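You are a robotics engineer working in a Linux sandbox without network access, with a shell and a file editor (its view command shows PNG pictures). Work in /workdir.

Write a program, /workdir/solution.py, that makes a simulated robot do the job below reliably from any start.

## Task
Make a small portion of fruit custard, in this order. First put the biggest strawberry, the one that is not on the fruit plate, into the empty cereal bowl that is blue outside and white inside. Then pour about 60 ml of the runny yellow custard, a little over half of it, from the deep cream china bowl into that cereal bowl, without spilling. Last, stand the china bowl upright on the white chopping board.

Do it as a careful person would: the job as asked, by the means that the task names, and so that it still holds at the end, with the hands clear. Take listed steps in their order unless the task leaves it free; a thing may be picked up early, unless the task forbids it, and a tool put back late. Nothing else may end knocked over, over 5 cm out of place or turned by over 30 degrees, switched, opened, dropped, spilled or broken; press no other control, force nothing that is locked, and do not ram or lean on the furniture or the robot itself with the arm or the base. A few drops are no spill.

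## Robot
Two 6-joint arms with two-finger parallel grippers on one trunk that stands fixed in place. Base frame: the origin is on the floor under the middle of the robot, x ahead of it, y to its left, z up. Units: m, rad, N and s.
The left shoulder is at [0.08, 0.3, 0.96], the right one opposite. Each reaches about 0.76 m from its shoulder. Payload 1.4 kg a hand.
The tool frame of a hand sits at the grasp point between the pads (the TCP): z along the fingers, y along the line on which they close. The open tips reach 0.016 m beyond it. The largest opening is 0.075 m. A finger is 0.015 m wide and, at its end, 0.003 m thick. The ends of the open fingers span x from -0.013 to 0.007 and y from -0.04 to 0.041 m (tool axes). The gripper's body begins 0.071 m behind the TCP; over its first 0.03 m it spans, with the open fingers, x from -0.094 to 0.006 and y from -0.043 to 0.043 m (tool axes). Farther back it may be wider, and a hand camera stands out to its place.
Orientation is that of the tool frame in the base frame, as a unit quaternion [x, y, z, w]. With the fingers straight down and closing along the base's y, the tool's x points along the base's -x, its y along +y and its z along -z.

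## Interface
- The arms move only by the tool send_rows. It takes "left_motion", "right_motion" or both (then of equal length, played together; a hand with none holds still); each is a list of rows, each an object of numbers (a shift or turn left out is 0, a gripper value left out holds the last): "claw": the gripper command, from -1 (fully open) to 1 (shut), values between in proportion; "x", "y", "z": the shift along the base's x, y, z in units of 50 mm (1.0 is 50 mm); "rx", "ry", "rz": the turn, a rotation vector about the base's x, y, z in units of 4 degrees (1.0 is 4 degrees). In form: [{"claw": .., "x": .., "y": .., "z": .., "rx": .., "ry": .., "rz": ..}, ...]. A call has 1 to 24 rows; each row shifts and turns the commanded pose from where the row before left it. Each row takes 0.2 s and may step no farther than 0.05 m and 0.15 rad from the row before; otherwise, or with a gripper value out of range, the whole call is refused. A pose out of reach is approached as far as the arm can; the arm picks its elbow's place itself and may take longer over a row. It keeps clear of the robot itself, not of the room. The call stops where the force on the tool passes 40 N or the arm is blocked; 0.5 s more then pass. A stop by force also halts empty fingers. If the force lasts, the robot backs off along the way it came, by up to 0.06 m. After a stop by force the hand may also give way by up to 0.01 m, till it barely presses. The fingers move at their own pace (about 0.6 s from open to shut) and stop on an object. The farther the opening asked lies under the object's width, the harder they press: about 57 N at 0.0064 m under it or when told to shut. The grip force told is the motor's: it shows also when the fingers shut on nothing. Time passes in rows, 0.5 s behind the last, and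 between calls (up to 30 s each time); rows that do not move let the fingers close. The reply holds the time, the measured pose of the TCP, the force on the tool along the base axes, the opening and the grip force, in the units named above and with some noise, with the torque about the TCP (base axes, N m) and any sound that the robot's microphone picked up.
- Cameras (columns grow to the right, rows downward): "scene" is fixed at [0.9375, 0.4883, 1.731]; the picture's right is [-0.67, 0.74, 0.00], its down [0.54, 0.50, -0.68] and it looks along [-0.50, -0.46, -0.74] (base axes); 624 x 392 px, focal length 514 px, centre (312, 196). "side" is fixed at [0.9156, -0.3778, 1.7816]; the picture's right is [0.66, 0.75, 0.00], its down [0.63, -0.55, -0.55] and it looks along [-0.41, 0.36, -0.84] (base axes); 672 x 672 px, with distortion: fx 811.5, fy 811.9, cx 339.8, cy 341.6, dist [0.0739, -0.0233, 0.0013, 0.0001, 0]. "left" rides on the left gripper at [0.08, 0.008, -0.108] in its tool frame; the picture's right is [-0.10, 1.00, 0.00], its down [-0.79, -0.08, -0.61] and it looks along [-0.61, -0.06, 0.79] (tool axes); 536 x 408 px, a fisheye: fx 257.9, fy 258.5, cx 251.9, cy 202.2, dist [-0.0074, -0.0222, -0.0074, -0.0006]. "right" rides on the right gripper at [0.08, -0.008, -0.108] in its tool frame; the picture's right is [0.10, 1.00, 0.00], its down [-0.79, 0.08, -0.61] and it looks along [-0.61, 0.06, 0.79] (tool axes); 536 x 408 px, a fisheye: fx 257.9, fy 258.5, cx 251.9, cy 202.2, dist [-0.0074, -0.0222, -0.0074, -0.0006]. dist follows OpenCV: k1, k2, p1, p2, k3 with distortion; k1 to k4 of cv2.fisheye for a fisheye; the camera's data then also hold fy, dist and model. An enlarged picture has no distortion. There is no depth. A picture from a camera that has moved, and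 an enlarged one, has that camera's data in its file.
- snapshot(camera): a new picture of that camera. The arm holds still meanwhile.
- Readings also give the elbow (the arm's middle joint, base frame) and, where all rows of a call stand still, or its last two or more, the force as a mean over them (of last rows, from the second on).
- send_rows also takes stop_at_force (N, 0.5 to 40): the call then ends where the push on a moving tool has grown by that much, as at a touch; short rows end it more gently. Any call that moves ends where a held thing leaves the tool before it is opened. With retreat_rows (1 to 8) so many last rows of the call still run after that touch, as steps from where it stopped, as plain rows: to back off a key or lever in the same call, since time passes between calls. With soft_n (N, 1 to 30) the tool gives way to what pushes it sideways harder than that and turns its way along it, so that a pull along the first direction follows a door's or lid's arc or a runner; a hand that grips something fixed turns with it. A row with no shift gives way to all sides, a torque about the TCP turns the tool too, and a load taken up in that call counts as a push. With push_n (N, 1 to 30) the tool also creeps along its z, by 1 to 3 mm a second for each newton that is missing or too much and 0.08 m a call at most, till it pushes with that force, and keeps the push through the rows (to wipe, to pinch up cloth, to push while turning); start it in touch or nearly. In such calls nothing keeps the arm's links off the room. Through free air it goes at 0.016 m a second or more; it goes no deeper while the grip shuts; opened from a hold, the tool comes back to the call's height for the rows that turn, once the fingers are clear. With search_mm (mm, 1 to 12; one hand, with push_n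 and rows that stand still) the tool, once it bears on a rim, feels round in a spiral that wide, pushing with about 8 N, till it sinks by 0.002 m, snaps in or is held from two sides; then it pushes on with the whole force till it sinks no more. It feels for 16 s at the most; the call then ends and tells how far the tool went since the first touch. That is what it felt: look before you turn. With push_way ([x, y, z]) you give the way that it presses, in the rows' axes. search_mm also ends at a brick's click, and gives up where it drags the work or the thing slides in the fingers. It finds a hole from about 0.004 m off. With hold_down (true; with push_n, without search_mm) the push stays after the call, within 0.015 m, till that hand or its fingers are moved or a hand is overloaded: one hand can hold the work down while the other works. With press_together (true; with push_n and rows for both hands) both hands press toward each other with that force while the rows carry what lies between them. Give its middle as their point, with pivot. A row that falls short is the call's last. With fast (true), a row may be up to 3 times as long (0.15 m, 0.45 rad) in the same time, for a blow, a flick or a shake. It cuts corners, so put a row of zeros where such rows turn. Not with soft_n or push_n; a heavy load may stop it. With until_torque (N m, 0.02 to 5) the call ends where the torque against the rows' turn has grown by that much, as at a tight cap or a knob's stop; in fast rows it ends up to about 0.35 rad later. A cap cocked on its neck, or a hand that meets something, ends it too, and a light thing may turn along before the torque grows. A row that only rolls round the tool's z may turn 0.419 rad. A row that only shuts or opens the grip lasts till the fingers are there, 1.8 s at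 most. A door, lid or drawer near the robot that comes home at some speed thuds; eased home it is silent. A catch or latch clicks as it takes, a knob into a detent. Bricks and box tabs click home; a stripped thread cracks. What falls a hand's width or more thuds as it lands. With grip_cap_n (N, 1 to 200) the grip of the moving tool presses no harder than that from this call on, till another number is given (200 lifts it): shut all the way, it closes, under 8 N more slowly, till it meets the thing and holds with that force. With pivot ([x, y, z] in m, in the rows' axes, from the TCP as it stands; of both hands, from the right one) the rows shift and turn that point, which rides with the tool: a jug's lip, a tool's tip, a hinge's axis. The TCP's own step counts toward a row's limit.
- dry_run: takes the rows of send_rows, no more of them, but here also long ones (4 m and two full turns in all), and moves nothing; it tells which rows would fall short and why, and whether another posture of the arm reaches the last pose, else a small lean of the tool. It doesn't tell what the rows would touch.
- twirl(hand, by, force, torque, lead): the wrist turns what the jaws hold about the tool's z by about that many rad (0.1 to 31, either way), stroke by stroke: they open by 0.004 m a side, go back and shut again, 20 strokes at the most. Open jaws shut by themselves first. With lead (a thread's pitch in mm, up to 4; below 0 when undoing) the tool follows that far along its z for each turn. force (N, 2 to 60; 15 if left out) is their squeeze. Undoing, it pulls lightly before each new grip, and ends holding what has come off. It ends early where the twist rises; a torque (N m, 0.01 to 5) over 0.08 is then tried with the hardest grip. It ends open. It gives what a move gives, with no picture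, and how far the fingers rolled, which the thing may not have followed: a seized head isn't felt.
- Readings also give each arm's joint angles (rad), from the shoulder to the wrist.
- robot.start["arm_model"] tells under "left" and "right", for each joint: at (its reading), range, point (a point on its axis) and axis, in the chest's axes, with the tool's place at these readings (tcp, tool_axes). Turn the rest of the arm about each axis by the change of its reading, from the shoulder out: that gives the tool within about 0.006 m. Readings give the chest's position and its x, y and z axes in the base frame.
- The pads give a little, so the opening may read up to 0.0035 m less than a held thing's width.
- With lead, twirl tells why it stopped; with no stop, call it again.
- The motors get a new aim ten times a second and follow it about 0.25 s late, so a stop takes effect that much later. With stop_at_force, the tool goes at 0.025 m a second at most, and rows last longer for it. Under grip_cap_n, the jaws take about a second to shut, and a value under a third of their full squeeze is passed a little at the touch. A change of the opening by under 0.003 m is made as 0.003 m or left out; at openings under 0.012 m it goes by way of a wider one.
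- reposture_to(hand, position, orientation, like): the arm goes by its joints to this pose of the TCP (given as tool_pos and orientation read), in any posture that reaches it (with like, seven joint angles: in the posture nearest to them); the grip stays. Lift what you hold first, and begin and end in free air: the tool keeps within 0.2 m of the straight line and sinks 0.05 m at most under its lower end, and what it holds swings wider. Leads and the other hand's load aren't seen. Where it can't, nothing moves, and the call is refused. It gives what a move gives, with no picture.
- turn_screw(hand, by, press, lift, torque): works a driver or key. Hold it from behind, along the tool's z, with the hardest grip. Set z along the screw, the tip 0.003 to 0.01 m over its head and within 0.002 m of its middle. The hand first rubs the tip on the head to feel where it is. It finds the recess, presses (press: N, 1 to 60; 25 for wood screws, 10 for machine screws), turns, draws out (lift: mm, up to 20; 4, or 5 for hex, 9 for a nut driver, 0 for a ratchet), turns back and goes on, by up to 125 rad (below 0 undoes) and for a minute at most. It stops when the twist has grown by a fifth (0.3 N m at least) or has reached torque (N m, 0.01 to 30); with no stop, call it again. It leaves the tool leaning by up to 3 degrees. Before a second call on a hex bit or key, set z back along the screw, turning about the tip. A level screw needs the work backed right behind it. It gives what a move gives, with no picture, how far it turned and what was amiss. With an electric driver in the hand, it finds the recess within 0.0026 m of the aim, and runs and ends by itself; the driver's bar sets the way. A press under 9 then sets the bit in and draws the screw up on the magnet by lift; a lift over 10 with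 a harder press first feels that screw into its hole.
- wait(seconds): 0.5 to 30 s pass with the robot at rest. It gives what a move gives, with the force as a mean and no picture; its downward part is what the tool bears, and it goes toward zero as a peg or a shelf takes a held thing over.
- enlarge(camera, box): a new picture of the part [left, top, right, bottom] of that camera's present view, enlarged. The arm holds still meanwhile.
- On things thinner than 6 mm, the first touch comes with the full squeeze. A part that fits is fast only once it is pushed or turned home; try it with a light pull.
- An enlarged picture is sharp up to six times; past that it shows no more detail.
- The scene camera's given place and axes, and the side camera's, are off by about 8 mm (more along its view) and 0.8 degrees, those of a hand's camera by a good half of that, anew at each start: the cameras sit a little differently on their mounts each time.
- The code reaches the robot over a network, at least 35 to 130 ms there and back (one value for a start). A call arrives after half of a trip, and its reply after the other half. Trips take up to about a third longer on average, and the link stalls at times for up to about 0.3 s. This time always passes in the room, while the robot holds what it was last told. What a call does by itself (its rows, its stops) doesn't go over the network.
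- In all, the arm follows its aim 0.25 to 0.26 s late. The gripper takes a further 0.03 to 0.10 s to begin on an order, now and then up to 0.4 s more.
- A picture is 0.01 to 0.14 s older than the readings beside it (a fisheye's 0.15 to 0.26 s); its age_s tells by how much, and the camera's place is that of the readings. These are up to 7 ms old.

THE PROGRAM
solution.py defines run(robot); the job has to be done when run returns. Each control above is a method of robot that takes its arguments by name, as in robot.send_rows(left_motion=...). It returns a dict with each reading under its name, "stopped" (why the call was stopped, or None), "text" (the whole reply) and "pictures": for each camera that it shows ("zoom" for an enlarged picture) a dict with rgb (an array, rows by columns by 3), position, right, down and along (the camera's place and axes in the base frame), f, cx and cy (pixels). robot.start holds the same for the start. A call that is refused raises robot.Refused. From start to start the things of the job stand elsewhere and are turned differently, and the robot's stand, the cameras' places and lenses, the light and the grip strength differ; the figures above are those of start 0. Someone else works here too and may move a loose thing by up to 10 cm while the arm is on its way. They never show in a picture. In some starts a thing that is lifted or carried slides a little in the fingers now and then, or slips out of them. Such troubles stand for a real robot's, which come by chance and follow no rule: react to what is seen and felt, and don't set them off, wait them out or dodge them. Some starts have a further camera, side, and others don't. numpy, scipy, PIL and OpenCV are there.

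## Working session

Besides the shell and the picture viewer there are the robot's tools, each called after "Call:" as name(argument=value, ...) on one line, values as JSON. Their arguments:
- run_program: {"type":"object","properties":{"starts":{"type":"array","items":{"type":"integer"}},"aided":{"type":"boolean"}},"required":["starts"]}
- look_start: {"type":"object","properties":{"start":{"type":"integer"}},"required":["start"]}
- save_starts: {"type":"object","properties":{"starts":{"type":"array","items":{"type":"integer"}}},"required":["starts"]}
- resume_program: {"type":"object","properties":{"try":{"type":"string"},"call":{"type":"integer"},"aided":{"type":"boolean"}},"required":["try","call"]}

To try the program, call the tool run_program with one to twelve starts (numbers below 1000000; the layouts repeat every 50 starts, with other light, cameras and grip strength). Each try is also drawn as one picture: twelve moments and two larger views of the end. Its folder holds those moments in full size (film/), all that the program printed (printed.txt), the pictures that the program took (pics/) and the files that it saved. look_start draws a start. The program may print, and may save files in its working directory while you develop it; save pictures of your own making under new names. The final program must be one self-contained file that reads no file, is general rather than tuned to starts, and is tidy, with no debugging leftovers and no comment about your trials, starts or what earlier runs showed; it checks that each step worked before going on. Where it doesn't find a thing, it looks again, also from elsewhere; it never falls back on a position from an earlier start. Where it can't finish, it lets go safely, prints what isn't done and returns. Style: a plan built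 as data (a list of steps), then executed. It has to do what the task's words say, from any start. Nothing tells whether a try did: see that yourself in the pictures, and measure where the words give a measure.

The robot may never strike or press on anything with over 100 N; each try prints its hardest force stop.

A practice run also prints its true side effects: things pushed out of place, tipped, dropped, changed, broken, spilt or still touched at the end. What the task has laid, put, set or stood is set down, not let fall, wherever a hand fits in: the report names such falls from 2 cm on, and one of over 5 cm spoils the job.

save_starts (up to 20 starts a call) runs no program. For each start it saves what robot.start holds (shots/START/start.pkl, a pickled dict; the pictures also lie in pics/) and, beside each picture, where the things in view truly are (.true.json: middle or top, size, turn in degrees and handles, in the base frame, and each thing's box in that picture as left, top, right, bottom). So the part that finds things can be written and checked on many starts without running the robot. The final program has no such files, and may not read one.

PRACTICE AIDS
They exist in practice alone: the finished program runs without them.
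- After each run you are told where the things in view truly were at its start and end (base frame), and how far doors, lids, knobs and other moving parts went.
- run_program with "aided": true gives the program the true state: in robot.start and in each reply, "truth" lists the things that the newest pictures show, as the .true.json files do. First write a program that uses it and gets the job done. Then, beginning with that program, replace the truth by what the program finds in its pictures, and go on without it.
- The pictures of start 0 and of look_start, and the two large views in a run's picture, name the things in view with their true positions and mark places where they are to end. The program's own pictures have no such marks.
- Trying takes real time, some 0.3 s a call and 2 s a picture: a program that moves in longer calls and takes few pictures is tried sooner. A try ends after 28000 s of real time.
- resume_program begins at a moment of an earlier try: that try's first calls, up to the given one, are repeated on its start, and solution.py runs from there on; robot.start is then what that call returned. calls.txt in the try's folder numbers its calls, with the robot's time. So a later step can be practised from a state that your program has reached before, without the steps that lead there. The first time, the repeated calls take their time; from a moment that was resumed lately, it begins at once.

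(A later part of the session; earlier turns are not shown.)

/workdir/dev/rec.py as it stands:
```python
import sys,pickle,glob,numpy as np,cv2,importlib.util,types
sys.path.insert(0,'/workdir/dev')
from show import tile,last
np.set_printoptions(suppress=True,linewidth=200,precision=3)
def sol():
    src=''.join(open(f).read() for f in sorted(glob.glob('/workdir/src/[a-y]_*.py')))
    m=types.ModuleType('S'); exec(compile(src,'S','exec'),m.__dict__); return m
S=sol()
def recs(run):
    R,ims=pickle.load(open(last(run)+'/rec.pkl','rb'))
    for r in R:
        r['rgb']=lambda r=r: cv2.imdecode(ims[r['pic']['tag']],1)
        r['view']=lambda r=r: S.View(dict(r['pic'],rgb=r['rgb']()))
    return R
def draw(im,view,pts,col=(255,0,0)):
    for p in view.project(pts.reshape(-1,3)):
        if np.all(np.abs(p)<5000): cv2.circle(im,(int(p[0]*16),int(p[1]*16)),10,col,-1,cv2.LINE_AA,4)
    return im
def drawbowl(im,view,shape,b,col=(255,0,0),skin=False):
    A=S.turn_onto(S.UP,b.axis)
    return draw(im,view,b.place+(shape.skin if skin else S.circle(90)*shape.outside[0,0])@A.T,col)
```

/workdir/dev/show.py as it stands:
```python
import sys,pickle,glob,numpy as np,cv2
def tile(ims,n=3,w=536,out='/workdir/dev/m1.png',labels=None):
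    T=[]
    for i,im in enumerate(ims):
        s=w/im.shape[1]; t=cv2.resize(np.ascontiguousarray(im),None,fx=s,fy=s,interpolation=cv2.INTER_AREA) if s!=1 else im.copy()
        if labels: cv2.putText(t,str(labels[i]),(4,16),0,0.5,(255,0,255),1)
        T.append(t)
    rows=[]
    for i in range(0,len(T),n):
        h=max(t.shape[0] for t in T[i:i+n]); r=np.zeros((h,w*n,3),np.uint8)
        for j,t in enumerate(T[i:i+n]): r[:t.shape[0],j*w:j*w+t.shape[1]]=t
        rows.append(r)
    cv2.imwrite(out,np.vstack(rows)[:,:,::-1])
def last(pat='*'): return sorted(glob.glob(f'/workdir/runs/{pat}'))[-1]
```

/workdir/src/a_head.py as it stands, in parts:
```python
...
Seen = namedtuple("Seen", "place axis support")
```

Call:
run_program(starts=[2106,2226,2311,2409,2505,2607,2708,2825], aided=true)

```text
start 2106: the program ran to its end; ended at 281 s after 235 calls; force stops 0; side effects: none; picture: runs/027_start2106/film.png
truly, at the start (base frame, m): big strawberry middle [0.463, 0.025, 0.918], turned 98.0 degrees; cereal bowl middle [0.662, -0.04, 0.934], turned -101.0 degrees; deep china bowl middle [0.581, -0.257, 0.926], turned 147.0 degrees; chopping board top [0.553, 0.35, 0.912], turned -178.0 degrees; chopping board middle [0.553, 0.35, 0.906], turned -178.0 degrees; top counter drawer middle [0.682, -0.2, 0.771], slid to 0.0 (shut 0.0, open 0.475); spoon middle [0.732, -0.265, 0.909], turned 85.0 degrees; second counter drawer middle [0.682, -0.2, 0.629], slid to 0.0 (shut 0.0, open 0.475); baking cupboard door middle [0.484, 0.413, 0.506], turned to 0.0 degrees (shut 0.0, open 108.0)
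truly, at the end (base frame, m): big strawberry middle [0.645, -0.056, 0.925], turned 167.0 degrees; cereal bowl middle [0.662, -0.04, 0.934], turned -101.0 degrees; deep china bowl middle [0.544, 0.32, 0.938], turned -148.0 degrees; chopping board top [0.553, 0.35, 0.912], turned -178.0 degrees; chopping board middle [0.553, 0.35, 0.906], turned -178.0 degrees; spoon middle [0.732, -0.265, 0.909], turned 85.0 degrees; top counter drawer middle [0.682, -0.2, 0.771], slid to 0.0 (shut 0.0, open 0.475)
truly, parts that move: top counter drawer slides from 0 (shut) to 475 (open) mm: 0 at the start, 0 to 0 on the way, 0 at the end; second counter drawer slides from 0 (shut) to 475 (open) mm: 0 at the start, 0 to 0 on the way, 0 at the end; baking cupboard door turns from 0 (shut) to 108 (open) degrees: 0 at the start, 0 to 0 on the way, 0 at the end; kitchen scale tare button slides from 0 (shut) to 2 (open) mm: -0 at the start, -0 to -0 on the way, -0 at the end
Trouble while trying to put the strawberry into the cereal bowl: the cereal bowl does not stay where it is seen.
Done, with about 60 ml of custard poured.

start 2226: the program ran to its end; ended at 259 s after 214 calls; force stops 0; side effects: none; picture: runs/027_start2226/film.png
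truly, at the start (base frame, m): big strawberry middle [0.563, -0.026, 0.918], turned -87.0 degrees; cereal bowl middle [0.692, 0.005, 0.934], turned -90.0 degrees; deep china bowl middle [0.553, -0.18, 0.926], turned 116.0 degrees; chopping board top [0.619, 0.285, 0.912], turned -91.0 degrees; chopping board middle [0.619, 0.285, 0.906], turned -91.0 degrees; top counter drawer middle [0.732, -0.15, 0.771], slid to 0.0 (shut 0.0, open 0.475); spoon middle [0.782, -0.215, 0.909], turned 85.0 degrees; kitchen scale tare button middle [0.808, 0.389, 0.919], slid to -0.0 (shut 0.0, open 0.002); baking cupboard door middle [0.534, 0.463, 0.506], turned to 0.0 degrees (shut 0.0, open 108.0); second counter drawer middle [0.732, -0.15, 0.629], slid to 0.0 (shut 0.0, open 0.475)
truly, at the end (base frame, m): big strawberry middle [0.684, 0.0, 0.929], turned -98.0 degrees; cereal bowl middle [0.659, -0.004, 0.934], turned -88.0 degrees; deep china bowl middle [0.59, 0.224, 0.938], turned 152.0 degrees; chopping board top [0.619, 0.285, 0.912], turned -91.0 degrees; chopping board middle [0.619, 0.285, 0.906], turned -91.0 degrees
truly, parts that move: top counter drawer slides from 0 (shut) to 475 (open) mm: 0 at the start, 0 to 0 on the way, 0 at the end; kitchen scale tare button slides from 0 (shut) to 2 (open) mm: -0 at the start, -0 to -0 on the way, -0 at the end; baking cupboard door turns from 0 (shut) to 108 (open) degrees: 0 at the start, 0 to 0 on the way, 0 at the end; second counter drawer slides from 0 (shut) to 475 (open) mm: 0 at the start, 0 to 0 on the way, 0 at the end
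Done, with about 57 ml of custard poured.

start 2311: the program ran to its end; ended at 272 s after 211 calls; force stops 0; side effects: none; picture: runs/027_start2311/film.png
truly, at the start (base frame, m): big strawberry middle [0.463, 0.007, 0.918], turned -122.0 degrees; cereal bowl middle [0.724, 0.017, 0.934], turned 79.0 degrees; deep china bowl middle [0.613, -0.214, 0.926], turned -54.0 degrees; chopping board top [0.583, 0.285, 0.912], turned 99.0 degrees; chopping board middle [0.583, 0.285, 0.906], turned 99.0 degrees; top counter drawer middle [0.682, -0.2, 0.771], slid to 0.0 (shut 0.0, open 0.475); spoon middle [0.732, -0.265, 0.909], turned 85.0 degrees; second counter drawer middle [0.682, -0.2, 0.629], slid to 0.0 (shut 0.0, open 0.475); baking cupboard door middle [0.484, 0.413, 0.506], turned to 0.0 degrees (shut 0.0, open 108.0)
truly, at the end (base frame, m): big strawberry middle [0.703, 0.001, 0.927], turned -137.0 degrees; cereal bowl middle [0.681, 0.007, 0.934], turned 86.0 degrees; deep china bowl middle [0.561, 0.202, 0.938], turned -33.0 degrees; chopping board top [0.583, 0.285, 0.912], turned 99.0 degrees; chopping board middle [0.583, 0.285, 0.906], turned 99.0 degrees; spoon middle [0.732, -0.265, 0.909], turned 85.0 degrees; top counter drawer middle [0.682, -0.2, 0.771], slid to 0.0 (shut 0.0, open 0.475)
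truly, parts that move: top counter drawer slides from 0 (shut) to 475 (open) mm: 0 at the start, 0 to 0 on the way, 0 at the end; second counter drawer slides from 0 (shut) to 475 (open) mm: 0 at the start, 0 to 0 on the way, 0 at the end; baking cupboard door turns from 0 (shut) to 108 (open) degrees: 0 at the start, 0 to 0 on the way, 0 at the end
Done, with about 61 ml of custard poured.

start 2409: the program ran to its end; ended at 586 s after 507 calls; force stops 0; side effects: none; picture: runs/027_start2409/film.png
truly, at the start (base frame, m): big strawberry middle [0.514, -0.128, 0.918], turned 7.0 degrees; cereal bowl middle [0.691, -0.077, 0.934], turned 180.0 degrees; deep china bowl middle [0.625, -0.37, 0.926], turned -96.0 degrees; chopping board top [0.607, 0.276, 0.912], turned -89.0 degrees; chopping board middle [0.607, 0.276, 0.906], turned -89.0 degrees; top counter drawer middle [0.682, -0.3, 0.771], slid to 0.0 (shut 0.0, open 0.475); spoon middle [0.732, -0.365, 0.909], turned 85.0 degrees; kitchen scale tare button middle [0.758, 0.239, 0.919], slid to -0.0 (shut 0.0, open 0.002); second counter drawer middle [0.682, -0.3, 0.629], slid to 0.0 (shut 0.0, open 0.475); baking cupboard door middle [0.484, 0.313, 0.506], turned to 0.0 degrees (shut 0.0, open 108.0); glass sugar bowl middle [0.82, -0.238, 0.926], turned -90.0 degrees; kitchen scale middle [0.84, 0.3, 0.909], turned -86.0 degrees
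truly, at the end (base frame, m): big strawberry middle [0.669, -0.08, 0.927], turned -23.0 degrees; cereal bowl middle [0.673, -0.08, 0.934], turned -180.0 degrees; deep china bowl middle [0.581, 0.211, 0.938], turned -45.0 degrees; chopping board top [0.607, 0.276, 0.912], turned -89.0 degrees; chopping board middle [0.607, 0.276, 0.906], turned -89.0 degrees; spoon middle [0.732, -0.365, 0.909], turned 85.0 degrees; top counter drawer middle [0.682, -0.3, 0.771], slid to 0.0 (shut 0.0, open 0.475); kitchen scale tare button middle [0.758, 0.239, 0.919], slid to -0.0 (shut 0.0, open 0.002)
truly, parts that move: top counter drawer slides from 0 (shut) to 475 (open) mm: 0 at the start, 0 to 0 on the way, 0 at the end; kitchen scale tare button slides from 0 (shut) to 2 (open) mm: -0 at the start, -0 to -0 on the way, -0 at the end; second counter drawer slides from 0 (shut) to 475 (open) mm: 0 at the start, 0 to 0 on the way, 0 at the end; baking cupboard door turns from 0 (shut) to 108 (open) degrees: 0 at the start, 0 to 0 on the way, 0 at the end
Trouble while trying to put the strawberry into the cereal bowl: the right arm was stopped: stopped in row 1 (right hand): the held thing left the tool; the commanded pose is now the measured one.
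Trouble while trying to put the strawberry into the cereal bowl: the right arm was stopped: stopped in row 1 (right hand): the held thing left the tool; the commanded pose is now the measured one.
Trouble while trying to put the strawberry into the cereal bowl: the right hand cannot reach the strawberry.
Trouble while trying to pour 60 ml of custard into the cereal bowl: the grip on the china bowl gives way.
Trouble while trying to pour 60 ml of custard into the cereal bowl: the china bowl has slid too far in the fingers.
Not done: stand the china bowl on the chopping board.

start 2505: the program ran to its end; ended at 186 s after 149 calls; force stops 0; side effects: none; picture: runs/027_start2505/film.png
truly, at the start (base frame, m): big strawberry middle [0.458, -0.155, 0.918], turned -51.0 degrees; cereal bowl middle [0.592, -0.095, 0.934], turned -90.0 degrees; deep china bowl middle [0.553, -0.36, 0.926], turned 1.0 degrees; chopping board top [0.521, 0.229, 0.912], turned -81.0 degrees; chopping board middle [0.521, 0.229, 0.906], turned -81.0 degrees; top counter drawer middle [0.632, -0.25, 0.771], slid to 0.0 (shut 0.0, open 0.475); spoon middle [0.682, -0.315, 0.909], turned 85.0 degrees; kitchen scale tare button middle [0.708, 0.289, 0.919], slid to -0.0 (shut 0.0, open 0.002); baking cupboard door middle [0.434, 0.363, 0.506], turned to 0.0 degrees (shut 0.0, open 108.0); second counter drawer middle [0.632, -0.25, 0.629], slid to 0.0 (shut 0.0, open 0.475)
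truly, at the end (base frame, m): big strawberry middle [0.608, -0.083, 0.926], turned -46.0 degrees; cereal bowl middle [0.592, -0.095, 0.934], turned -90.0 degrees; deep china bowl middle [0.545, 0.175, 0.938], turned 54.0 degrees; chopping board top [0.521, 0.229, 0.912], turned -81.0 degrees; chopping board middle [0.521, 0.229, 0.906], turned -81.0 degrees; spoon middle [0.682, -0.315, 0.909], turned 85.0 degrees; top counter drawer middle [0.632, -0.25, 0.771], slid to 0.0 (shut 0.0, open 0.475); kitchen scale tare button middle [0.708, 0.289, 0.919], slid to -0.0 (shut 0.0, open 0.002)
truly, parts that move: top counter drawer slides from 0 (shut) to 475 (open) mm: 0 at the start, 0 to 0 on the way, 0 at the end; kitchen scale tare button slides from 0 (shut) to 2 (open) mm: -0 at the start, -0 to -0 on the way, -0 at the end; baking cupboard door turns from 0 (shut) to 108 (open) degrees: 0 at the start, 0 to 0 on the way, 0 at the end; second counter drawer slides from 0 (shut) to 475 (open) mm: 0 at the start, 0 to 0 on the way, 0 at the end
Done, with about 62 ml of custard poured.

start 2607: the program ran to its end; ended at 237 s after 200 calls; force stops 0; side effects: none; picture: runs/027_start2607/film.png
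truly, at the start (base frame, m): big strawberry middle [0.448, -0.128, 0.918], turned -61.0 degrees; cereal bowl middle [0.601, -0.051, 0.934], turned -98.0 degrees; deep china bowl middle [0.536, -0.261, 0.926], turned -146.0 degrees; chopping board top [0.483, 0.222, 0.912], turned -79.0 degrees; chopping board middle [0.483, 0.222, 0.906], turned -79.0 degrees; top counter drawer middle [0.632, -0.25, 0.771], slid to 0.0 (shut 0.0, open 0.475); spoon middle [0.682, -0.315, 0.909], turned 85.0 degrees; kitchen scale tare button middle [0.708, 0.289, 0.919], slid to -0.0 (shut 0.0, open 0.002); baking cupboard door middle [0.434, 0.363, 0.506], turned to 0.0 degrees (shut 0.0, open 108.0); second counter drawer middle [0.632, -0.25, 0.629], slid to 0.0 (shut 0.0, open 0.475)
truly, at the end (base frame, m): big strawberry middle [0.575, -0.048, 0.923], turned -70.0 degrees; cereal bowl middle [0.601, -0.051, 0.934], turned -98.0 degrees; deep china bowl middle [0.486, 0.173, 0.938], turned -106.0 degrees; chopping board top [0.483, 0.222, 0.912], turned -79.0 degrees; chopping board middle [0.483, 0.222, 0.906], turned -79.0 degrees; spoon middle [0.682, -0.315, 0.909], turned 85.0 degrees; top counter drawer middle [0.632, -0.25, 0.771], slid to 0.0 (shut 0.0, open 0.475)
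truly, parts that move: top counter drawer slides from 0 (shut) to 475 (open) mm: 0 at the start, 0 to 0 on the way, 0 at the end; kitchen scale tare button slides from 0 (shut) to 2 (open) mm: -0 at the start, -0 to -0 on the way, -0 at the end; baking cupboard door turns from 0 (shut) to 108 (open) degrees: 0 at the start, 0 to 0 on the way, 0 at the end; second counter drawer slides from 0 (shut) to 475 (open) mm: 0 at the start, 0 to 0 on the way, 0 at the end
Trouble while trying to pour 60 ml of custard into the cereal bowl: the china bowl has slid too far in the fingers.
Done, with about 60 ml of custard poured.

start 2708: the program ran to its end; ended at 232 s after 175 calls; force stops 0; side effects: none; picture: runs/027_start2708/film.png
truly, at the start (base frame, m): big strawberry middle [0.414, -0.075, 0.918], turned 47.0 degrees; cereal bowl middle [0.625, -0.105, 0.934], turned 89.0 degrees; deep china bowl middle [0.559, -0.3, 0.926], turned -102.0 degrees; chopping board top [0.509, 0.219, 0.912], turned 96.0 degrees; chopping board middle [0.509, 0.219, 0.906], turned 96.0 degrees; top counter drawer middle [0.632, -0.25, 0.771], slid to 0.0 (shut 0.0, open 0.475); spoon middle [0.682, -0.315, 0.909], turned 85.0 degrees; kitchen scale tare button middle [0.708, 0.289, 0.919], slid to -0.0 (shut 0.0, open 0.002); baking cupboard door middle [0.434, 0.363, 0.506], turned to 0.0 degrees (shut 0.0, open 108.0); second counter drawer middle [0.632, -0.25, 0.629], slid to 0.0 (shut 0.0, open 0.475)
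truly, at the end (base frame, m): big strawberry middle [0.648, -0.099, 0.928], turned 35.0 degrees; cereal bowl middle [0.625, -0.105, 0.934], turned 89.0 degrees; deep china bowl middle [0.542, 0.153, 0.938], turned -67.0 degrees; chopping board top [0.509, 0.219, 0.912], turned 96.0 degrees; chopping board middle [0.509, 0.219, 0.906], turned 96.0 degrees; spoon middle [0.682, -0.315, 0.909], turned 85.0 degrees; top counter drawer middle [0.632, -0.25, 0.771], slid to 0.0 (shut 0.0, open 0.475)
truly, parts that move: top counter drawer slides from 0 (shut) to 475 (open) mm: 0 at the start, 0 to 0 on the way, 0 at the end; kitchen scale tare button slides from 0 (shut) to 2 (open) mm: -0 at the start, -0 to -0 on the way, -0 at the end; baking cupboard door turns from 0 (shut) to 108 (open) degrees: 0 at the start, 0 to 0 on the way, 0 at the end; second counter drawer slides from 0 (shut) to 475 (open) mm: 0 at the start, 0 to 0 on the way, 0 at the end
Done, with about 58 ml of custard poured.

start 2825: the program ran to its end; ended at 227 s after 176 calls; force stops 0; side effects: none; picture: runs/027_start2825/film.png
truly, at the start (base frame, m): big strawberry middle [0.58, -0.135, 0.918], turned 0.0 degrees; cereal bowl middle [0.689, 0.024, 0.934], turned -95.0 degrees; deep china bowl middle [0.436, -0.203, 0.926], turned 83.0 degrees; chopping board top [0.492, 0.361, 0.912], turned -106.0 degrees; chopping board middle [0.492, 0.361, 0.906], turned -106.0 degrees; top counter drawer middle [0.632, -0.2, 0.771], slid to 0.0 (shut 0.0, open 0.475); kitchen scale tare button middle [0.708, 0.339, 0.919], slid to -0.0 (shut 0.0, open 0.002); baking cupboard door middle [0.434, 0.413, 0.506], turned to 0.0 degrees (shut 0.0, open 108.0);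 spoon middle [0.682, -0.265, 0.909], turned 85.0 degrees
truly, at the end (base frame, m): big strawberry middle [0.671, 0.024, 0.927], turned 52.0 degrees; cereal bowl middle [0.656, 0.011, 0.934], turned -95.0 degrees; deep china bowl middle [0.446, 0.282, 0.938], turned 111.0 degrees; chopping board top [0.492, 0.361, 0.912], turned -106.0 degrees; chopping board middle [0.492, 0.361, 0.906], turned -106.0 degrees
truly, parts that move: top counter drawer slides from 0 (shut) to 475 (open) mm: 0 at the start, 0 to 0 on the way, 0 at the end; kitchen scale tare button slides from 0 (shut) to 2 (open) mm: -0 at the start, -0 to -0 on the way, -0 at the end; baking cupboard door turns from 0 (shut) to 108 (open) degrees: 0 at the start, 0 to 0 on the way, 0 at the end; second counter drawer slides from 0 (shut) to 475 (open) mm: 0 at the start, 0 to 0 on the way, 0 at the end
Done, with about 59 ml of custard poured.
```

```bash
cd /workdir; sed -n 1,75p runs/027_start2106/log.txt | grep -v "settle\|swing" | cut -c1-160
```

```text
   0.0 STEP find the things call 0
   0.0      find_board 001_scene [584.0 352.0 912.0] tilt 90.0 sup 0.93 err [31.0 2.0 0.0] truetilt 0
   0.0      find_berry 001_scene [487.7 17.7 918.8] tilt 0.0 sup 1.00 err [24.7 -7.3 0.8] truetilt 0
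   0.0      find_cereal 001_scene [662.6 -22.9 1003.5] tilt 1.8 sup 1.00 err [0.6 17.1 35.5] truetilt 0
   0.0      find_china 001_scene [578.9 -229.1 995.2] tilt 0.5 sup 0.99 err [-2.1 27.9 44.2] truetilt 0
   0.0 STEP result True
   0.0 STEP put the strawberry into the cereal bowl call 1
   0.0   before open [394.1 -300.6 884.9] w 0.0750  TRUE big straw [463.0 25.0 918.0] tilt 0  TRUE china [581.0 -257.0 926.0] tilt 0  TRUE cereal bowl [662.0 -4
   2.3     rim_grip_pose [680.9 -123.8 958.0] pitch 54 roll 16 rel [-13.2 -68.7 -10.0]
   8.0      find_cereal 006_right None
   8.0      find_cereal 007_scene [661.0 -21.5 1005.3] tilt 1.7 sup 1.00 err [-1.0 18.5 37.3] truetilt 0
   8.0     rim_grip_pose [680.8 -124.0 958.0] pitch 54 roll 16 rel [-13.2 -68.7 -10.0]
  10.8      find_cereal 010_right None
  10.8      find_cereal 011_scene [661.0 -21.5 1005.4] tilt 1.7 sup 1.00 err [-1.0 18.5 37.4] truetilt 0
  10.8     rim_grip_pose [680.8 -124.0 958.0] pitch 54 roll 16 rel [-13.2 -68.7 -10.0]
  13.4      find_cereal 014_right None
  13.4      find_cereal 015_scene [660.8 -21.3 1005.5] tilt 1.7 sup 1.00 err [-1.2 18.7 37.5] truetilt 0
  13.4     rim_grip_pose [680.8 -124.0 958.0] pitch 54 roll 16 rel [-13.2 -68.7 -10.0]
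  16.1      find_cereal 018_right None
  16.1      find_cereal 019_scene [661.1 -21.6 1005.2] tilt 1.7 sup 1.00 err [-0.9 18.4 37.2] truetilt 0
  16.1     rim_grip_pose [680.8 -124.0 958.0] pitch 54 roll 16 rel [-13.2 -68.7 -10.0]
  18.9      find_cereal 022_right None
  18.9      find_cereal 023_scene [661.0 -21.5 1005.4] tilt 1.7 sup 1.00 err [-1.0 18.5 37.4] truetilt 0
  18.9     rim_grip_pose [680.8 -124.0 958.0] pitch 54 roll 16 rel [-13.2 -68.7 -10.0]
  21.5      find_cereal 026_right None
  21.5      find_cereal 027_scene [660.8 -21.3 1005.6] tilt 1.7 sup 1.00 err [-1.2 18.7 37.6] truetilt 0
  21.5     rim_grip_pose [680.8 -124.0 958.0] pitch 54 roll 16 rel [-13.2 -68.7 -10.0]
  24.2      find_cereal 030_right None
  24.2      find_cereal 031_scene [661.1 -21.6 1005.2] tilt 1.7 sup 1.00 err [-0.9 18.4 37.2] truetilt 0
  24.2     rim_grip_pose [680.8 -124.0 958.0] pitch 54 roll 16 rel [-13.2 -68.7 -10.0]
  27.8      find_cereal 035_right [662.0 -43.3 953.1] tilt 3.7 sup 0.68 err [-0.0 -3.3 -14.9] truetilt 0
  27.8   level_by (calls 36-35) right lean [-2.3 -2.1  2. ] shift [0.0 0.0 9.4]
  27.8     rim_grip_pose [655.3 -108.8 958.0] pitch 57 roll 16 rel [-10.6 -69.2 -10.0]
  39.5   shut (calls 39-39) left at [306.7 299.8 1003.2] width 0.0003 force 0.0 TRUE big straw [463.0 25.0 918.0] tilt 0 TRUE china [581.0 -257.0 926.0] tilt 0
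  44.1      find_cereal 041_left [669.0 -39.4 973.3] tilt 3.5 sup 1.00 err [7.0 0.6 5.3] truetilt 0
  44.1   level_by (calls 42-41) left lean [-1.1  1.  -3.2] shift [0.0 0.0 -9.3]
  44.1      fit_cereal 042_left [660.9 -48.5 964.6] tilt 0.6 sup 0.96 err [-1.1 -8.5 -3.4] truetilt 0
  44.1      berry_in 042_left False
  44.1   before open [368.8 -305.2 1045.9] w 0.0381  TRUE big straw [463.0 25.0 918.0] tilt 0  TRUE china [581.0 -257.0 926.0] tilt 0  TRUE cereal bowl [662.0 -
  45.5     berry_grip_pose [486.3 15.7 921.3] pitch 35 roll 0 rel [-1.8 -1.4 3.3]
  49.4      find_berry 046_right [462.5 17.1 924.0] tilt 0.0 sup 1.00 err [-0.5 -7.9 6.0] truetilt 0
  49.4   level_by (calls 47-46) right lean [-2.3 -2.1  2. ] shift [0.0 0.0 3.4]
  49.4     berry_grip_pose [460.7 15.7 921.3] pitch 35 roll 0 rel [-1.8 -1.4 3.3]
  52.4      find_berry 050_right [457.5 15.2 919.8] tilt 0.0 sup 1.00 err [-5.5 -9.8 1.8] truetilt 0
  52.4   level_by (calls 51-50) right lean [-2.3 -2.1  2. ] shift [0.0 0.0 1.6]
  52.4     berry_grip_pose [455.7 13.7 921.3] pitch 35 roll 0 rel [-1.8 -1.4 3.3]
  54.3      find_berry 052_right [458.4 14.6 917.4] tilt 0.0 sup 1.00 err [-4.6 -10.4 -0.6] truetilt 0
  54.3   level_by (calls 53-52) right lean [-2.3 -2.1  2. ] shift [0.0 0.0 2.2]
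  54.3     berry_grip_pose [456.6 13.2 921.3] pitch 35 roll 0 rel [-1.8 -1.4 3.3]
```

```bash
cd /workdir; awk '/STEP stand/{f=1} f' runs/027_start2409/log.txt | grep "find_\|touch_down\|  X\|STEP\|shut" | cut -c1-150 | head -50; echo; awk '/STEP stand/{exit} 1' runs/027_start2409/log.txt | grep "WIDTH\|MOVED\|  X\|  !\|find_berry\|berry_in" | cut -c1-170 | head -50
```

```text
 252.7 STEP stand the china bowl on the chopping board call 223
 257.4      find_board 225_scene [596.0 272.0 912.0] tilt 90.0 sup 1.03
 275.4   touch_down (calls 231-238) z-h 19 20 14 10 2 -2 -2 -4 -4 TRUE china [601.0 59.0 926.0] tilt 2
 284.2      find_board 243_scene [596.0 276.0 912.0] tilt 90.0 sup 0.88 err [-11.0 0.0 0.0] truetilt 0
 284.2      find_china 243_scene None
 286.7      find_china 246_scene None
 295.2      find_china 248_left [599.0 57.8 952.6] tilt 2.2 sup 0.93 err [-3.0 -1.2 1.6] truetilt 0
 296.4      find_china 251_scene None
 299.6      find_china 254_scene None
 307.2      find_china 256_left [594.4 59.2 949.3] tilt 2.3 sup 0.99 err [-7.6 0.2 -1.7] truetilt 0
 313.1      find_china 263_left [598.5 64.2 947.6] tilt 0.7 sup 0.98 err [-3.5 5.2 -3.4] truetilt 0
 315.4      find_china 266_left [603.1 63.7 953.5] tilt 0.8 sup 0.91 err [1.1 4.7 2.5] truetilt 0
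 320.9   shut (calls 270-270) left at [600.5 113.0 936.4] width 0.0070 force 59.5 TRUE big straw [669.0 -80.0 927.0] tilt 42 TRUE china [603.0 64.0 92
 329.9      find_board 277_scene [596.0 276.0 912.0] tilt 90.0 sup 0.77 err [-11.0 0.0 0.0] truetilt 0
 334.3      find_board 280_scene [596.0 276.0 912.0] tilt 90.0 sup 0.86 err [-11.0 0.0 0.0] truetilt 0
 343.6   touch_down (calls 283-288) z-h 16 11 7 3 3 2 3 TRUE china [587.0 211.0 941.0] tilt 9
 350.2      find_china 293_scene [569.9 235.2 946.1] tilt 1.2 sup 0.85 err [-21.1 23.2 -16.9] truetilt 0
 350.2      find_board 293_scene [644.0 320.0 912.0] tilt 90.0 sup 0.63 err [37.0 44.0 0.0] truetilt 0
 351.3      find_board 295_scene [644.0 320.0 912.0] tilt 90.0 sup 0.63 err [37.0 44.0 0.0] truetilt 0
 351.3      find_china 295_scene [569.8 235.2 946.0] tilt 1.4 sup 0.83 err [-21.2 23.2 -17.0] truetilt 0
 353.4      find_china 297_scene [569.7 235.5 945.8] tilt 1.3 sup 0.83 err [-21.3 23.5 -17.2] truetilt 0
 358.0      find_china 301_left [588.5 217.0 960.6] tilt 0.7 sup 0.75 err [-2.5 5.0 -2.4] truetilt 0
 361.6      find_china 305_left [591.9 216.7 960.9] tilt 1.4 sup 0.72 err [0.9 4.7 -2.1] truetilt 0
 366.4   shut (calls 308-308) left at [574.7 263.0 948.7] width 0.0073 force 59.8 TRUE big straw [669.0 -80.0 927.0] tilt 42 TRUE china [587.0 216.0 9
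 373.8      find_board 314_scene [596.0 276.0 912.0] tilt 90.0 sup 0.85 err [-11.0 0.0 0.0] truetilt 0
 376.4      find_board 317_scene [596.0 276.0 912.0] tilt 90.0 sup 0.88 err [-11.0 0.0 0.0] truetilt 0
 385.5   touch_down (calls 320-325) z-h 18 13 8 3 3 3 3 TRUE china [580.0 211.0 940.0] tilt 6
 393.0      find_china 330_scene [561.0 233.3 946.6] tilt 1.1 sup 0.90 err [-22.0 23.3 -16.4] truetilt 0
 393.0      find_board 330_scene [700.0 276.0 912.0] tilt 90.0 sup 0.62 err [93.0 0.0 0.0] truetilt 0
 394.1      find_board 332_scene [700.0 276.0 912.0] tilt 90.0 sup 0.62 err [93.0 0.0 0.0] truetilt 0
 394.1      find_china 332_scene [560.9 233.4 946.5] tilt 1.0 sup 0.89 err [-22.1 23.4 -16.5] truetilt 0
 396.2      find_china 334_scene [561.0 233.3 946.6] tilt 1.0 sup 0.89 err [-22.0 23.3 -16.4] truetilt 0
 400.5      find_china 338_left [586.5 215.3 961.5] tilt 3.4 sup 0.67 err [3.5 5.3 -1.5] truetilt 0
 402.7      find_china 341_left [581.6 219.4 953.4] tilt 4.4 sup 0.72 err [-1.4 9.4 -9.6] truetilt 0
 404.5      find_china 344_left [584.2 212.8 947.9] tilt 1.1 sup 0.68 err [1.2 2.8 -15.1] truetilt 0
 410.4   shut (calls 348-348) left at [568.9 259.1 933.7] width 0.0086 force 60.2 TRUE big straw [669.0 -80.0 927.0] tilt 42 TRUE china [578.0 212.0 9
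 418.7      find_board 355_scene [596.0 276.0 912.0] tilt 90.0 sup 0.91 err [-11.0 0.0 0.0] truetilt 0
 420.6      find_board 357_scene [596.0 276.0 912.0] tilt 90.0 sup 0.91 err [-11.0 0.0 0.0] truetilt 0
 431.9   touch_down (calls 360-367) z-h 21 15 10 5 -0 -3 -4 -4 -4 TRUE china [590.0 212.0 942.0] tilt 11
 438.6      find_china 372_scene [573.5 237.4 944.1] tilt 2.4 sup 0.80 err [-22.5 25.4 -18.9] truetilt 0
 438.6      find_board 372_scene [644.0 320.0 912.0] tilt 90.0 sup 0.64 err [37.0 44.0 0.0] truetilt 0
 439.7      find_board 374_scene [644.0 320.0 912.0] tilt 90.0 sup 0.64 err [37.0 44.0 0.0] truetilt 0
 439.7      find_china 374_scene [573.2 238.5 943.3] tilt 2.5 sup 0.80 err [-22.8 26.5 -19.7] truetilt 0
 441.9      find_china 376_scene [573.0 239.1 943.0] tilt 2.5 sup 0.81 err [-23.0 27.1 -20.0] truetilt 0
 446.7      find_china 380_left [593.5 217.4 956.0] tilt 1.0 sup 0.80 err [-2.5 5.4 -7.0] truetilt 0
 449.2      find_china 383_left [596.2 217.9 959.2] tilt 1.4 sup 0.72 err [0.2 5.9 -3.8] truetilt 0
 454.5   shut (calls 387-387) left at [580.8 265.6 947.9] width 0.0075 force 60.4 TRUE big straw [669.0 -80.0 927.0] tilt 42 TRUE china [593.0 218.0 9
 463.5      find_board 395_scene [596.0 276.0 912.0] tilt 90.0 sup 0.89 err [-11.0 0.0 0.0] truetilt 0
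 465.4      find_board 397_scene [596.0 276.0 912.0] tilt 90.0 sup 0.86 err [-11.0 0.0 0.0] truetilt 0
 474.7   touch_down (calls 400-405) z-h 19 14 9 4 2 1 2 TRUE china [577.0 213.0 939.0] tilt 5

   0.0      find_berry 001_scene [505.9 -131.1 917.7] tilt 0.0 sup 1.00 err [-8.1 -3.1 -0.3] truetilt 0
   6.7      find_berry 006_right [515.7 -137.9 915.3] tilt 0.0 sup 1.00 err [1.7 -9.9 -2.7] truetilt 0
   9.2      find_berry 009_right [519.7 -136.5 912.2] tilt 0.0 sup 1.00 err [5.7 -8.5 -5.8] truetilt 0
  26.9    MOVED big straw [-1.0 -6.0 0.0] call 26 send_rows hand [0.532, -0.1325, 0.9148]
  44.6    WIDTH call 40 send_rows 0.0317 -> 0.019 [0.7089, -0.068, 0.9418]
  44.6    ! call 40 stopped in row 1 (right hand): the held thing left the tool; the commanded pose is now the measured one ['stopped in row 1 (right hand): the held thin
  44.6   X settle Trouble('the right arm was stopped: stopped in row 1 (right hand): the held thing left the tool; the commanded pose is now the measured one')
  44.6   X come_down Trouble('the right arm was stopped: stopped in row 1 (right hand): the held thing left the tool; the commanded pose is now the measured one')
  45.5    WIDTH call 41 send_rows 0.019 -> 0.0 [0.7088, -0.066, 0.9432]
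  45.5    ! call 41 stopped in row 1 (right hand): the held thing left the tool; the commanded pose is now the measured one ['stopped in row 1 (right hand): the held thin
  46.5    WIDTH call 42 send_rows 0.0 -> 0.038 [0.7093, -0.0665, 0.9437]
  46.5    MOVED big straw [-2.0 -4.0 0.0] call 42 send_rows hand [0.7093, -0.0665, 0.9437]
  47.7    ! call 43 None ['right hand out of reach, approached as far as the arm can: row 3 (row 3: the arm is stretched; short by 0.009 m and 0.0 rad)']
  59.2    WIDTH call 54 send_rows 0.038 -> 0.0104 [0.6578, -0.1392, 0.9502]
  59.2    MOVED big straw [-4.0 0.0 1.0] call 54 send_rows hand [0.6578, -0.1392, 0.9502]
  60.8    MOVED big straw [-7.0 -3.0 1.0] call 55 send_rows hand [0.6493, -0.1426, 0.9484]
  60.8    MOVED cereal bowl [-7.0 -4.0 2.0] call 55 send_rows hand [0.6493, -0.1426, 0.9484]
  61.9    MOVED big straw [-10.0 -4.0 0.0] call 56 send_rows hand [0.6386, -0.1465, 0.9483]
  61.9    MOVED cereal bowl [-11.0 -3.0 0.0] call 56 send_rows hand [0.6386, -0.1465, 0.9483]
  62.9    WIDTH call 57 send_rows 0.0104 -> 0.0403 [0.6374, -0.1466, 0.9482]
  62.9    MOVED big straw [5.0 9.0 -2.0] call 57 send_rows hand [0.6374, -0.1466, 0.9482]
  69.4      find_berry 062_scene [656.1 -68.2 916.9] tilt 0.0 sup 1.00 err [-12.9 11.8 -10.1] truetilt 42
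  83.9      berry_in 069_left True
  97.0    WIDTH call 82 send_rows 0.038 -> 0.0068 [0.5996, -0.4048, 0.9291]
  99.8    WIDTH call 84 send_rows 0.0068 -> 0.0065 [0.596, -0.4045, 0.9311]
 103.8    WIDTH call 87 send_rows 0.0065 -> 0.0049 [0.6, -0.4051, 0.9561]
 113.3    WIDTH call 97 send_rows 0.0049 -> 0.0351 [0.6077, -0.4053, 0.9435]
 120.9    WIDTH call 102 send_rows 0.0351 -> 0.038 [0.3635, -0.3014, 1.0298]
 134.2    WIDTH call 115 send_rows 0.038 -> 0.0073 [0.6115, -0.404, 0.9276]
 139.6    MOVED china [1.0 -1.0 4.0] call 119 send_rows hand [0.6082, -0.4043, 0.9335]
 143.1    WIDTH call 121 send_rows 0.0073 -> 0.0052 [0.5799, -0.3989, 1.0165]
 152.5    WIDTH call 132 send_rows 0.0052 -> 0.0049 [0.6609, -0.1953, 1.0099]
 173.0    WIDTH call 148 send_rows 0.0047 -> 0.0348 [0.6231, -0.4052, 0.9432]
 173.0    MOVED china [3.0 -1.0 -3.0] call 148 send_rows hand [0.6231, -0.4052, 0.9432]
 180.2    WIDTH call 153 send_rows 0.0348 -> 0.0377 [0.3637, -0.3015, 1.0315]
 190.5    WIDTH call 162 send_rows 0.0377 -> 0.007 [0.6335, -0.4104, 0.9289]
 234.7    WIDTH call 199 send_rows 0.0068 -> 0.0062 [0.6806, -0.1757, 1.0543]
 238.1    WIDTH call 201 send_rows 0.0062 -> 0.0055 [0.6846, -0.1826, 1.0425]
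```

```bash
cd /workdir/dev; cat > t45.py <<'E'
from rec import *
ims=[];lab=[]
def board(im,v,b,col):
    ax=np.array([b[1],np.cross(S.UP,b[1])]); c=np.array([[1,1],[1,-1],[-1,-1],[-1,1],[1,1]])*S.BOARD_SIZE/2@ax+b[0]
    draw(im,v,np.concatenate([np.linspace(c[i],c[i+1],30) for i in range(4)]),col)
for run,f,tags in (('027_start2106','find_cereal',('006_right','035_right')),('027_start2409','find_board',('243_scene','293_scene','330_scene')),('027_start2409','find_china',('341_left',))):
  for r in recs(run):
    if r['f']==f and r['pic']['tag'] in tags:
        v=r['view'](); im=r['rgb']().copy()
        if f=='find_board': board(im,v,r['out'],(255,0,0))
        else:
            sh=S.CEREAL if f=='find_cereal' else S.CHINA
            drawbowl(im,v,sh,S.Seen(r['args'][0],S.UP,0),(0,255,0))
            if r['out']: drawbowl(im,v,sh,S.Seen(*r['out']),(255,0,0))
        ims.append(im);lab.append(r['pic']['tag'])
tile(ims,3,labels=lab)
E
python t45.py; sed -n 10,42p ../runs/027_start2409/log.txt | cut -c1-220
```

```text
   5.9   swing (calls 4-4) right at [501.4 -136.4 1008.4] dq [-0.01 -0.02  0.02  0.   -0.   -0.  ]
   6.7   settle (calls 5-5) right to [504.6 -132.0 1006.6] miss [2.1 1.3 0.3] [ 0.2 -0.2 -0. ] elbow 0.93
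   6.7      find_berry 006_right [515.7 -137.9 915.3] tilt 0.0 sup 1.00 err [1.7 -9.9 -2.7] truetilt 0
   6.7   level_by (calls 7-6) right lean [0. 0. 0.] shift [0.0 0.0 2.7]
   6.7     berry_grip_pose [514.1 -138.5 921.6] pitch 25 roll 0 rel [-1.6 -0.6 3.6]
   9.2   settle (calls 7-8) right to [514.1 -138.5 961.6] miss [-0.0 0.2 -1.9] [-0.1  0.2 -0.1] elbow 1.15
   9.2      find_berry 009_right [519.7 -136.5 912.2] tilt 0.0 sup 1.00 err [5.7 -8.5 -5.8] truetilt 0
   9.2   level_by (calls 10-9) right lean [ 0. -0.  0.] shift [0.0 0.0 8.6]
   9.2     berry_grip_pose [518.1 -137.0 921.6] pitch 25 roll 0 rel [-1.6 -0.6 3.6]
  12.5   settle (calls 10-13) right to [518.1 -137.0 961.6] miss [-0.3 -0.3 -1.2] [-0.2  0.4 -0. ] elbow 1.13 trail [-1.3 -0.5 3.5] [0.6 -0.4 -3.6] [-0.0 -0.7 -2.9]
  22.6   settle (calls 21-25) right to [518.1 -137.0 925.0] miss [-3.2 -1.1 0.4] [-0.1  0.4 -0.5] elbow 1.29 trail [-3.4 -1.4 0.7] [-3.5 -1.2 0.6] [-3.2 -1.5 0.4] [-3.0 -1.3 0.4]
  22.6   come_down (calls 14-25) miss [-3.2 -1.1 3.8]
  26.9    MOVED big straw [-1.0 -6.0 0.0] call 26 send_rows hand [0.532, -0.1325, 0.9148]
  26.9   shut (calls 26-26) right at [532.0 -132.5 923.4] width 0.0317 force 6.5 TRUE big straw [513.0 -134.0 918.0] tilt 0 TRUE china [625.0 -370.0 926.0] tilt 0
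  29.1     berry_release_pose [699.1 -68.2 932.2] pitch 54 roll 0 rel [19.5 7.1 -35.8]
  32.3   swing (calls 29-29) right at [644.3 -89.6 1036.7] dq [-0.   -0.   -0.02  0.03 -0.    0.  ]
  33.0   settle (calls 30-30) right to [647.0 -87.1 1033.0] miss [0.8 -0.9 1.1] [ 0.1  0.2 -0.1] elbow 0.75
  33.0      find_cereal 031_right [697.1 -78.1 970.9] tilt 7.0 sup 0.81 err [6.1 -1.1 2.9] truetilt 0
  33.0   level_by (calls 32-31) right lean [-4.  -1.4  5.5] shift [0.0 0.0 4.9]
  33.0     berry_release_pose [707.9 -66.3 941.9] pitch 58 roll 0 rel [11.9 4.3 -26.1]
  35.0   swing (calls 32-32) right at [659.7 -81.3 1035.2] dq [ 0.   -0.01  0.01 -0.01 -0.01  0.  ]
  35.7   settle (calls 33-33) right to [660.7 -83.3 1033.0] miss [1.0 2.2 -0.6] [ 0.2 -0.   0.4] elbow 0.72
  35.7      find_cereal 034_right [696.4 -72.5 967.6] tilt 0.7 sup 0.75 err [5.4 4.5 -0.4] truetilt 0
  35.7   level_by (calls 35-34) right lean [-4.3 -2.   5.9] shift [0.0 0.0 5.0]
  35.7     berry_release_pose [708.6 -67.6 948.7] pitch 62 roll 0 rel [11.7 4.2 -19.3]
  38.4   settle (calls 35-36) right to [664.9 -83.3 1033.0] miss [1.1 -0.9 1.7] [-0.2 -0.3 -0.2] elbow 0.86
  44.6    WIDTH call 40 send_rows 0.0317 -> 0.019 [0.7089, -0.068, 0.9418]
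  44.6    ! call 40 stopped in row 1 (right hand): the held thing left the tool; the commanded pose is now the measured one ['stopped in row 1 (right hand): the held thing left the tool; the commanded pose is now the mea
  44.6   X settle Trouble('the right arm was stopped: stopped in row 1 (right hand): the held thing left the tool; the commanded pose is now the measured one')
  44.6   X come_down Trouble('the right arm was stopped: stopped in row 1 (right hand): the held thing left the tool; the commanded pose is now the measured one')
  45.5    WIDTH call 41 send_rows 0.019 -> 0.0 [0.7088, -0.066, 0.9432]
  45.5    ! call 41 stopped in row 1 (right hand): the held thing left the tool; the commanded pose is now the measured one ['stopped in row 1 (right hand): the held thing left the tool; the commanded pose is now the mea
  45.5   before open [708.8 -66.0 948.2] w 0.0000  TRUE big straw [687.0 -78.0 927.0] tilt 43  TRUE china [625.0 -370.0 926.0] tilt 0  TRUE cereal bowl [691.0 -77.0 934.0] tilt 0
```

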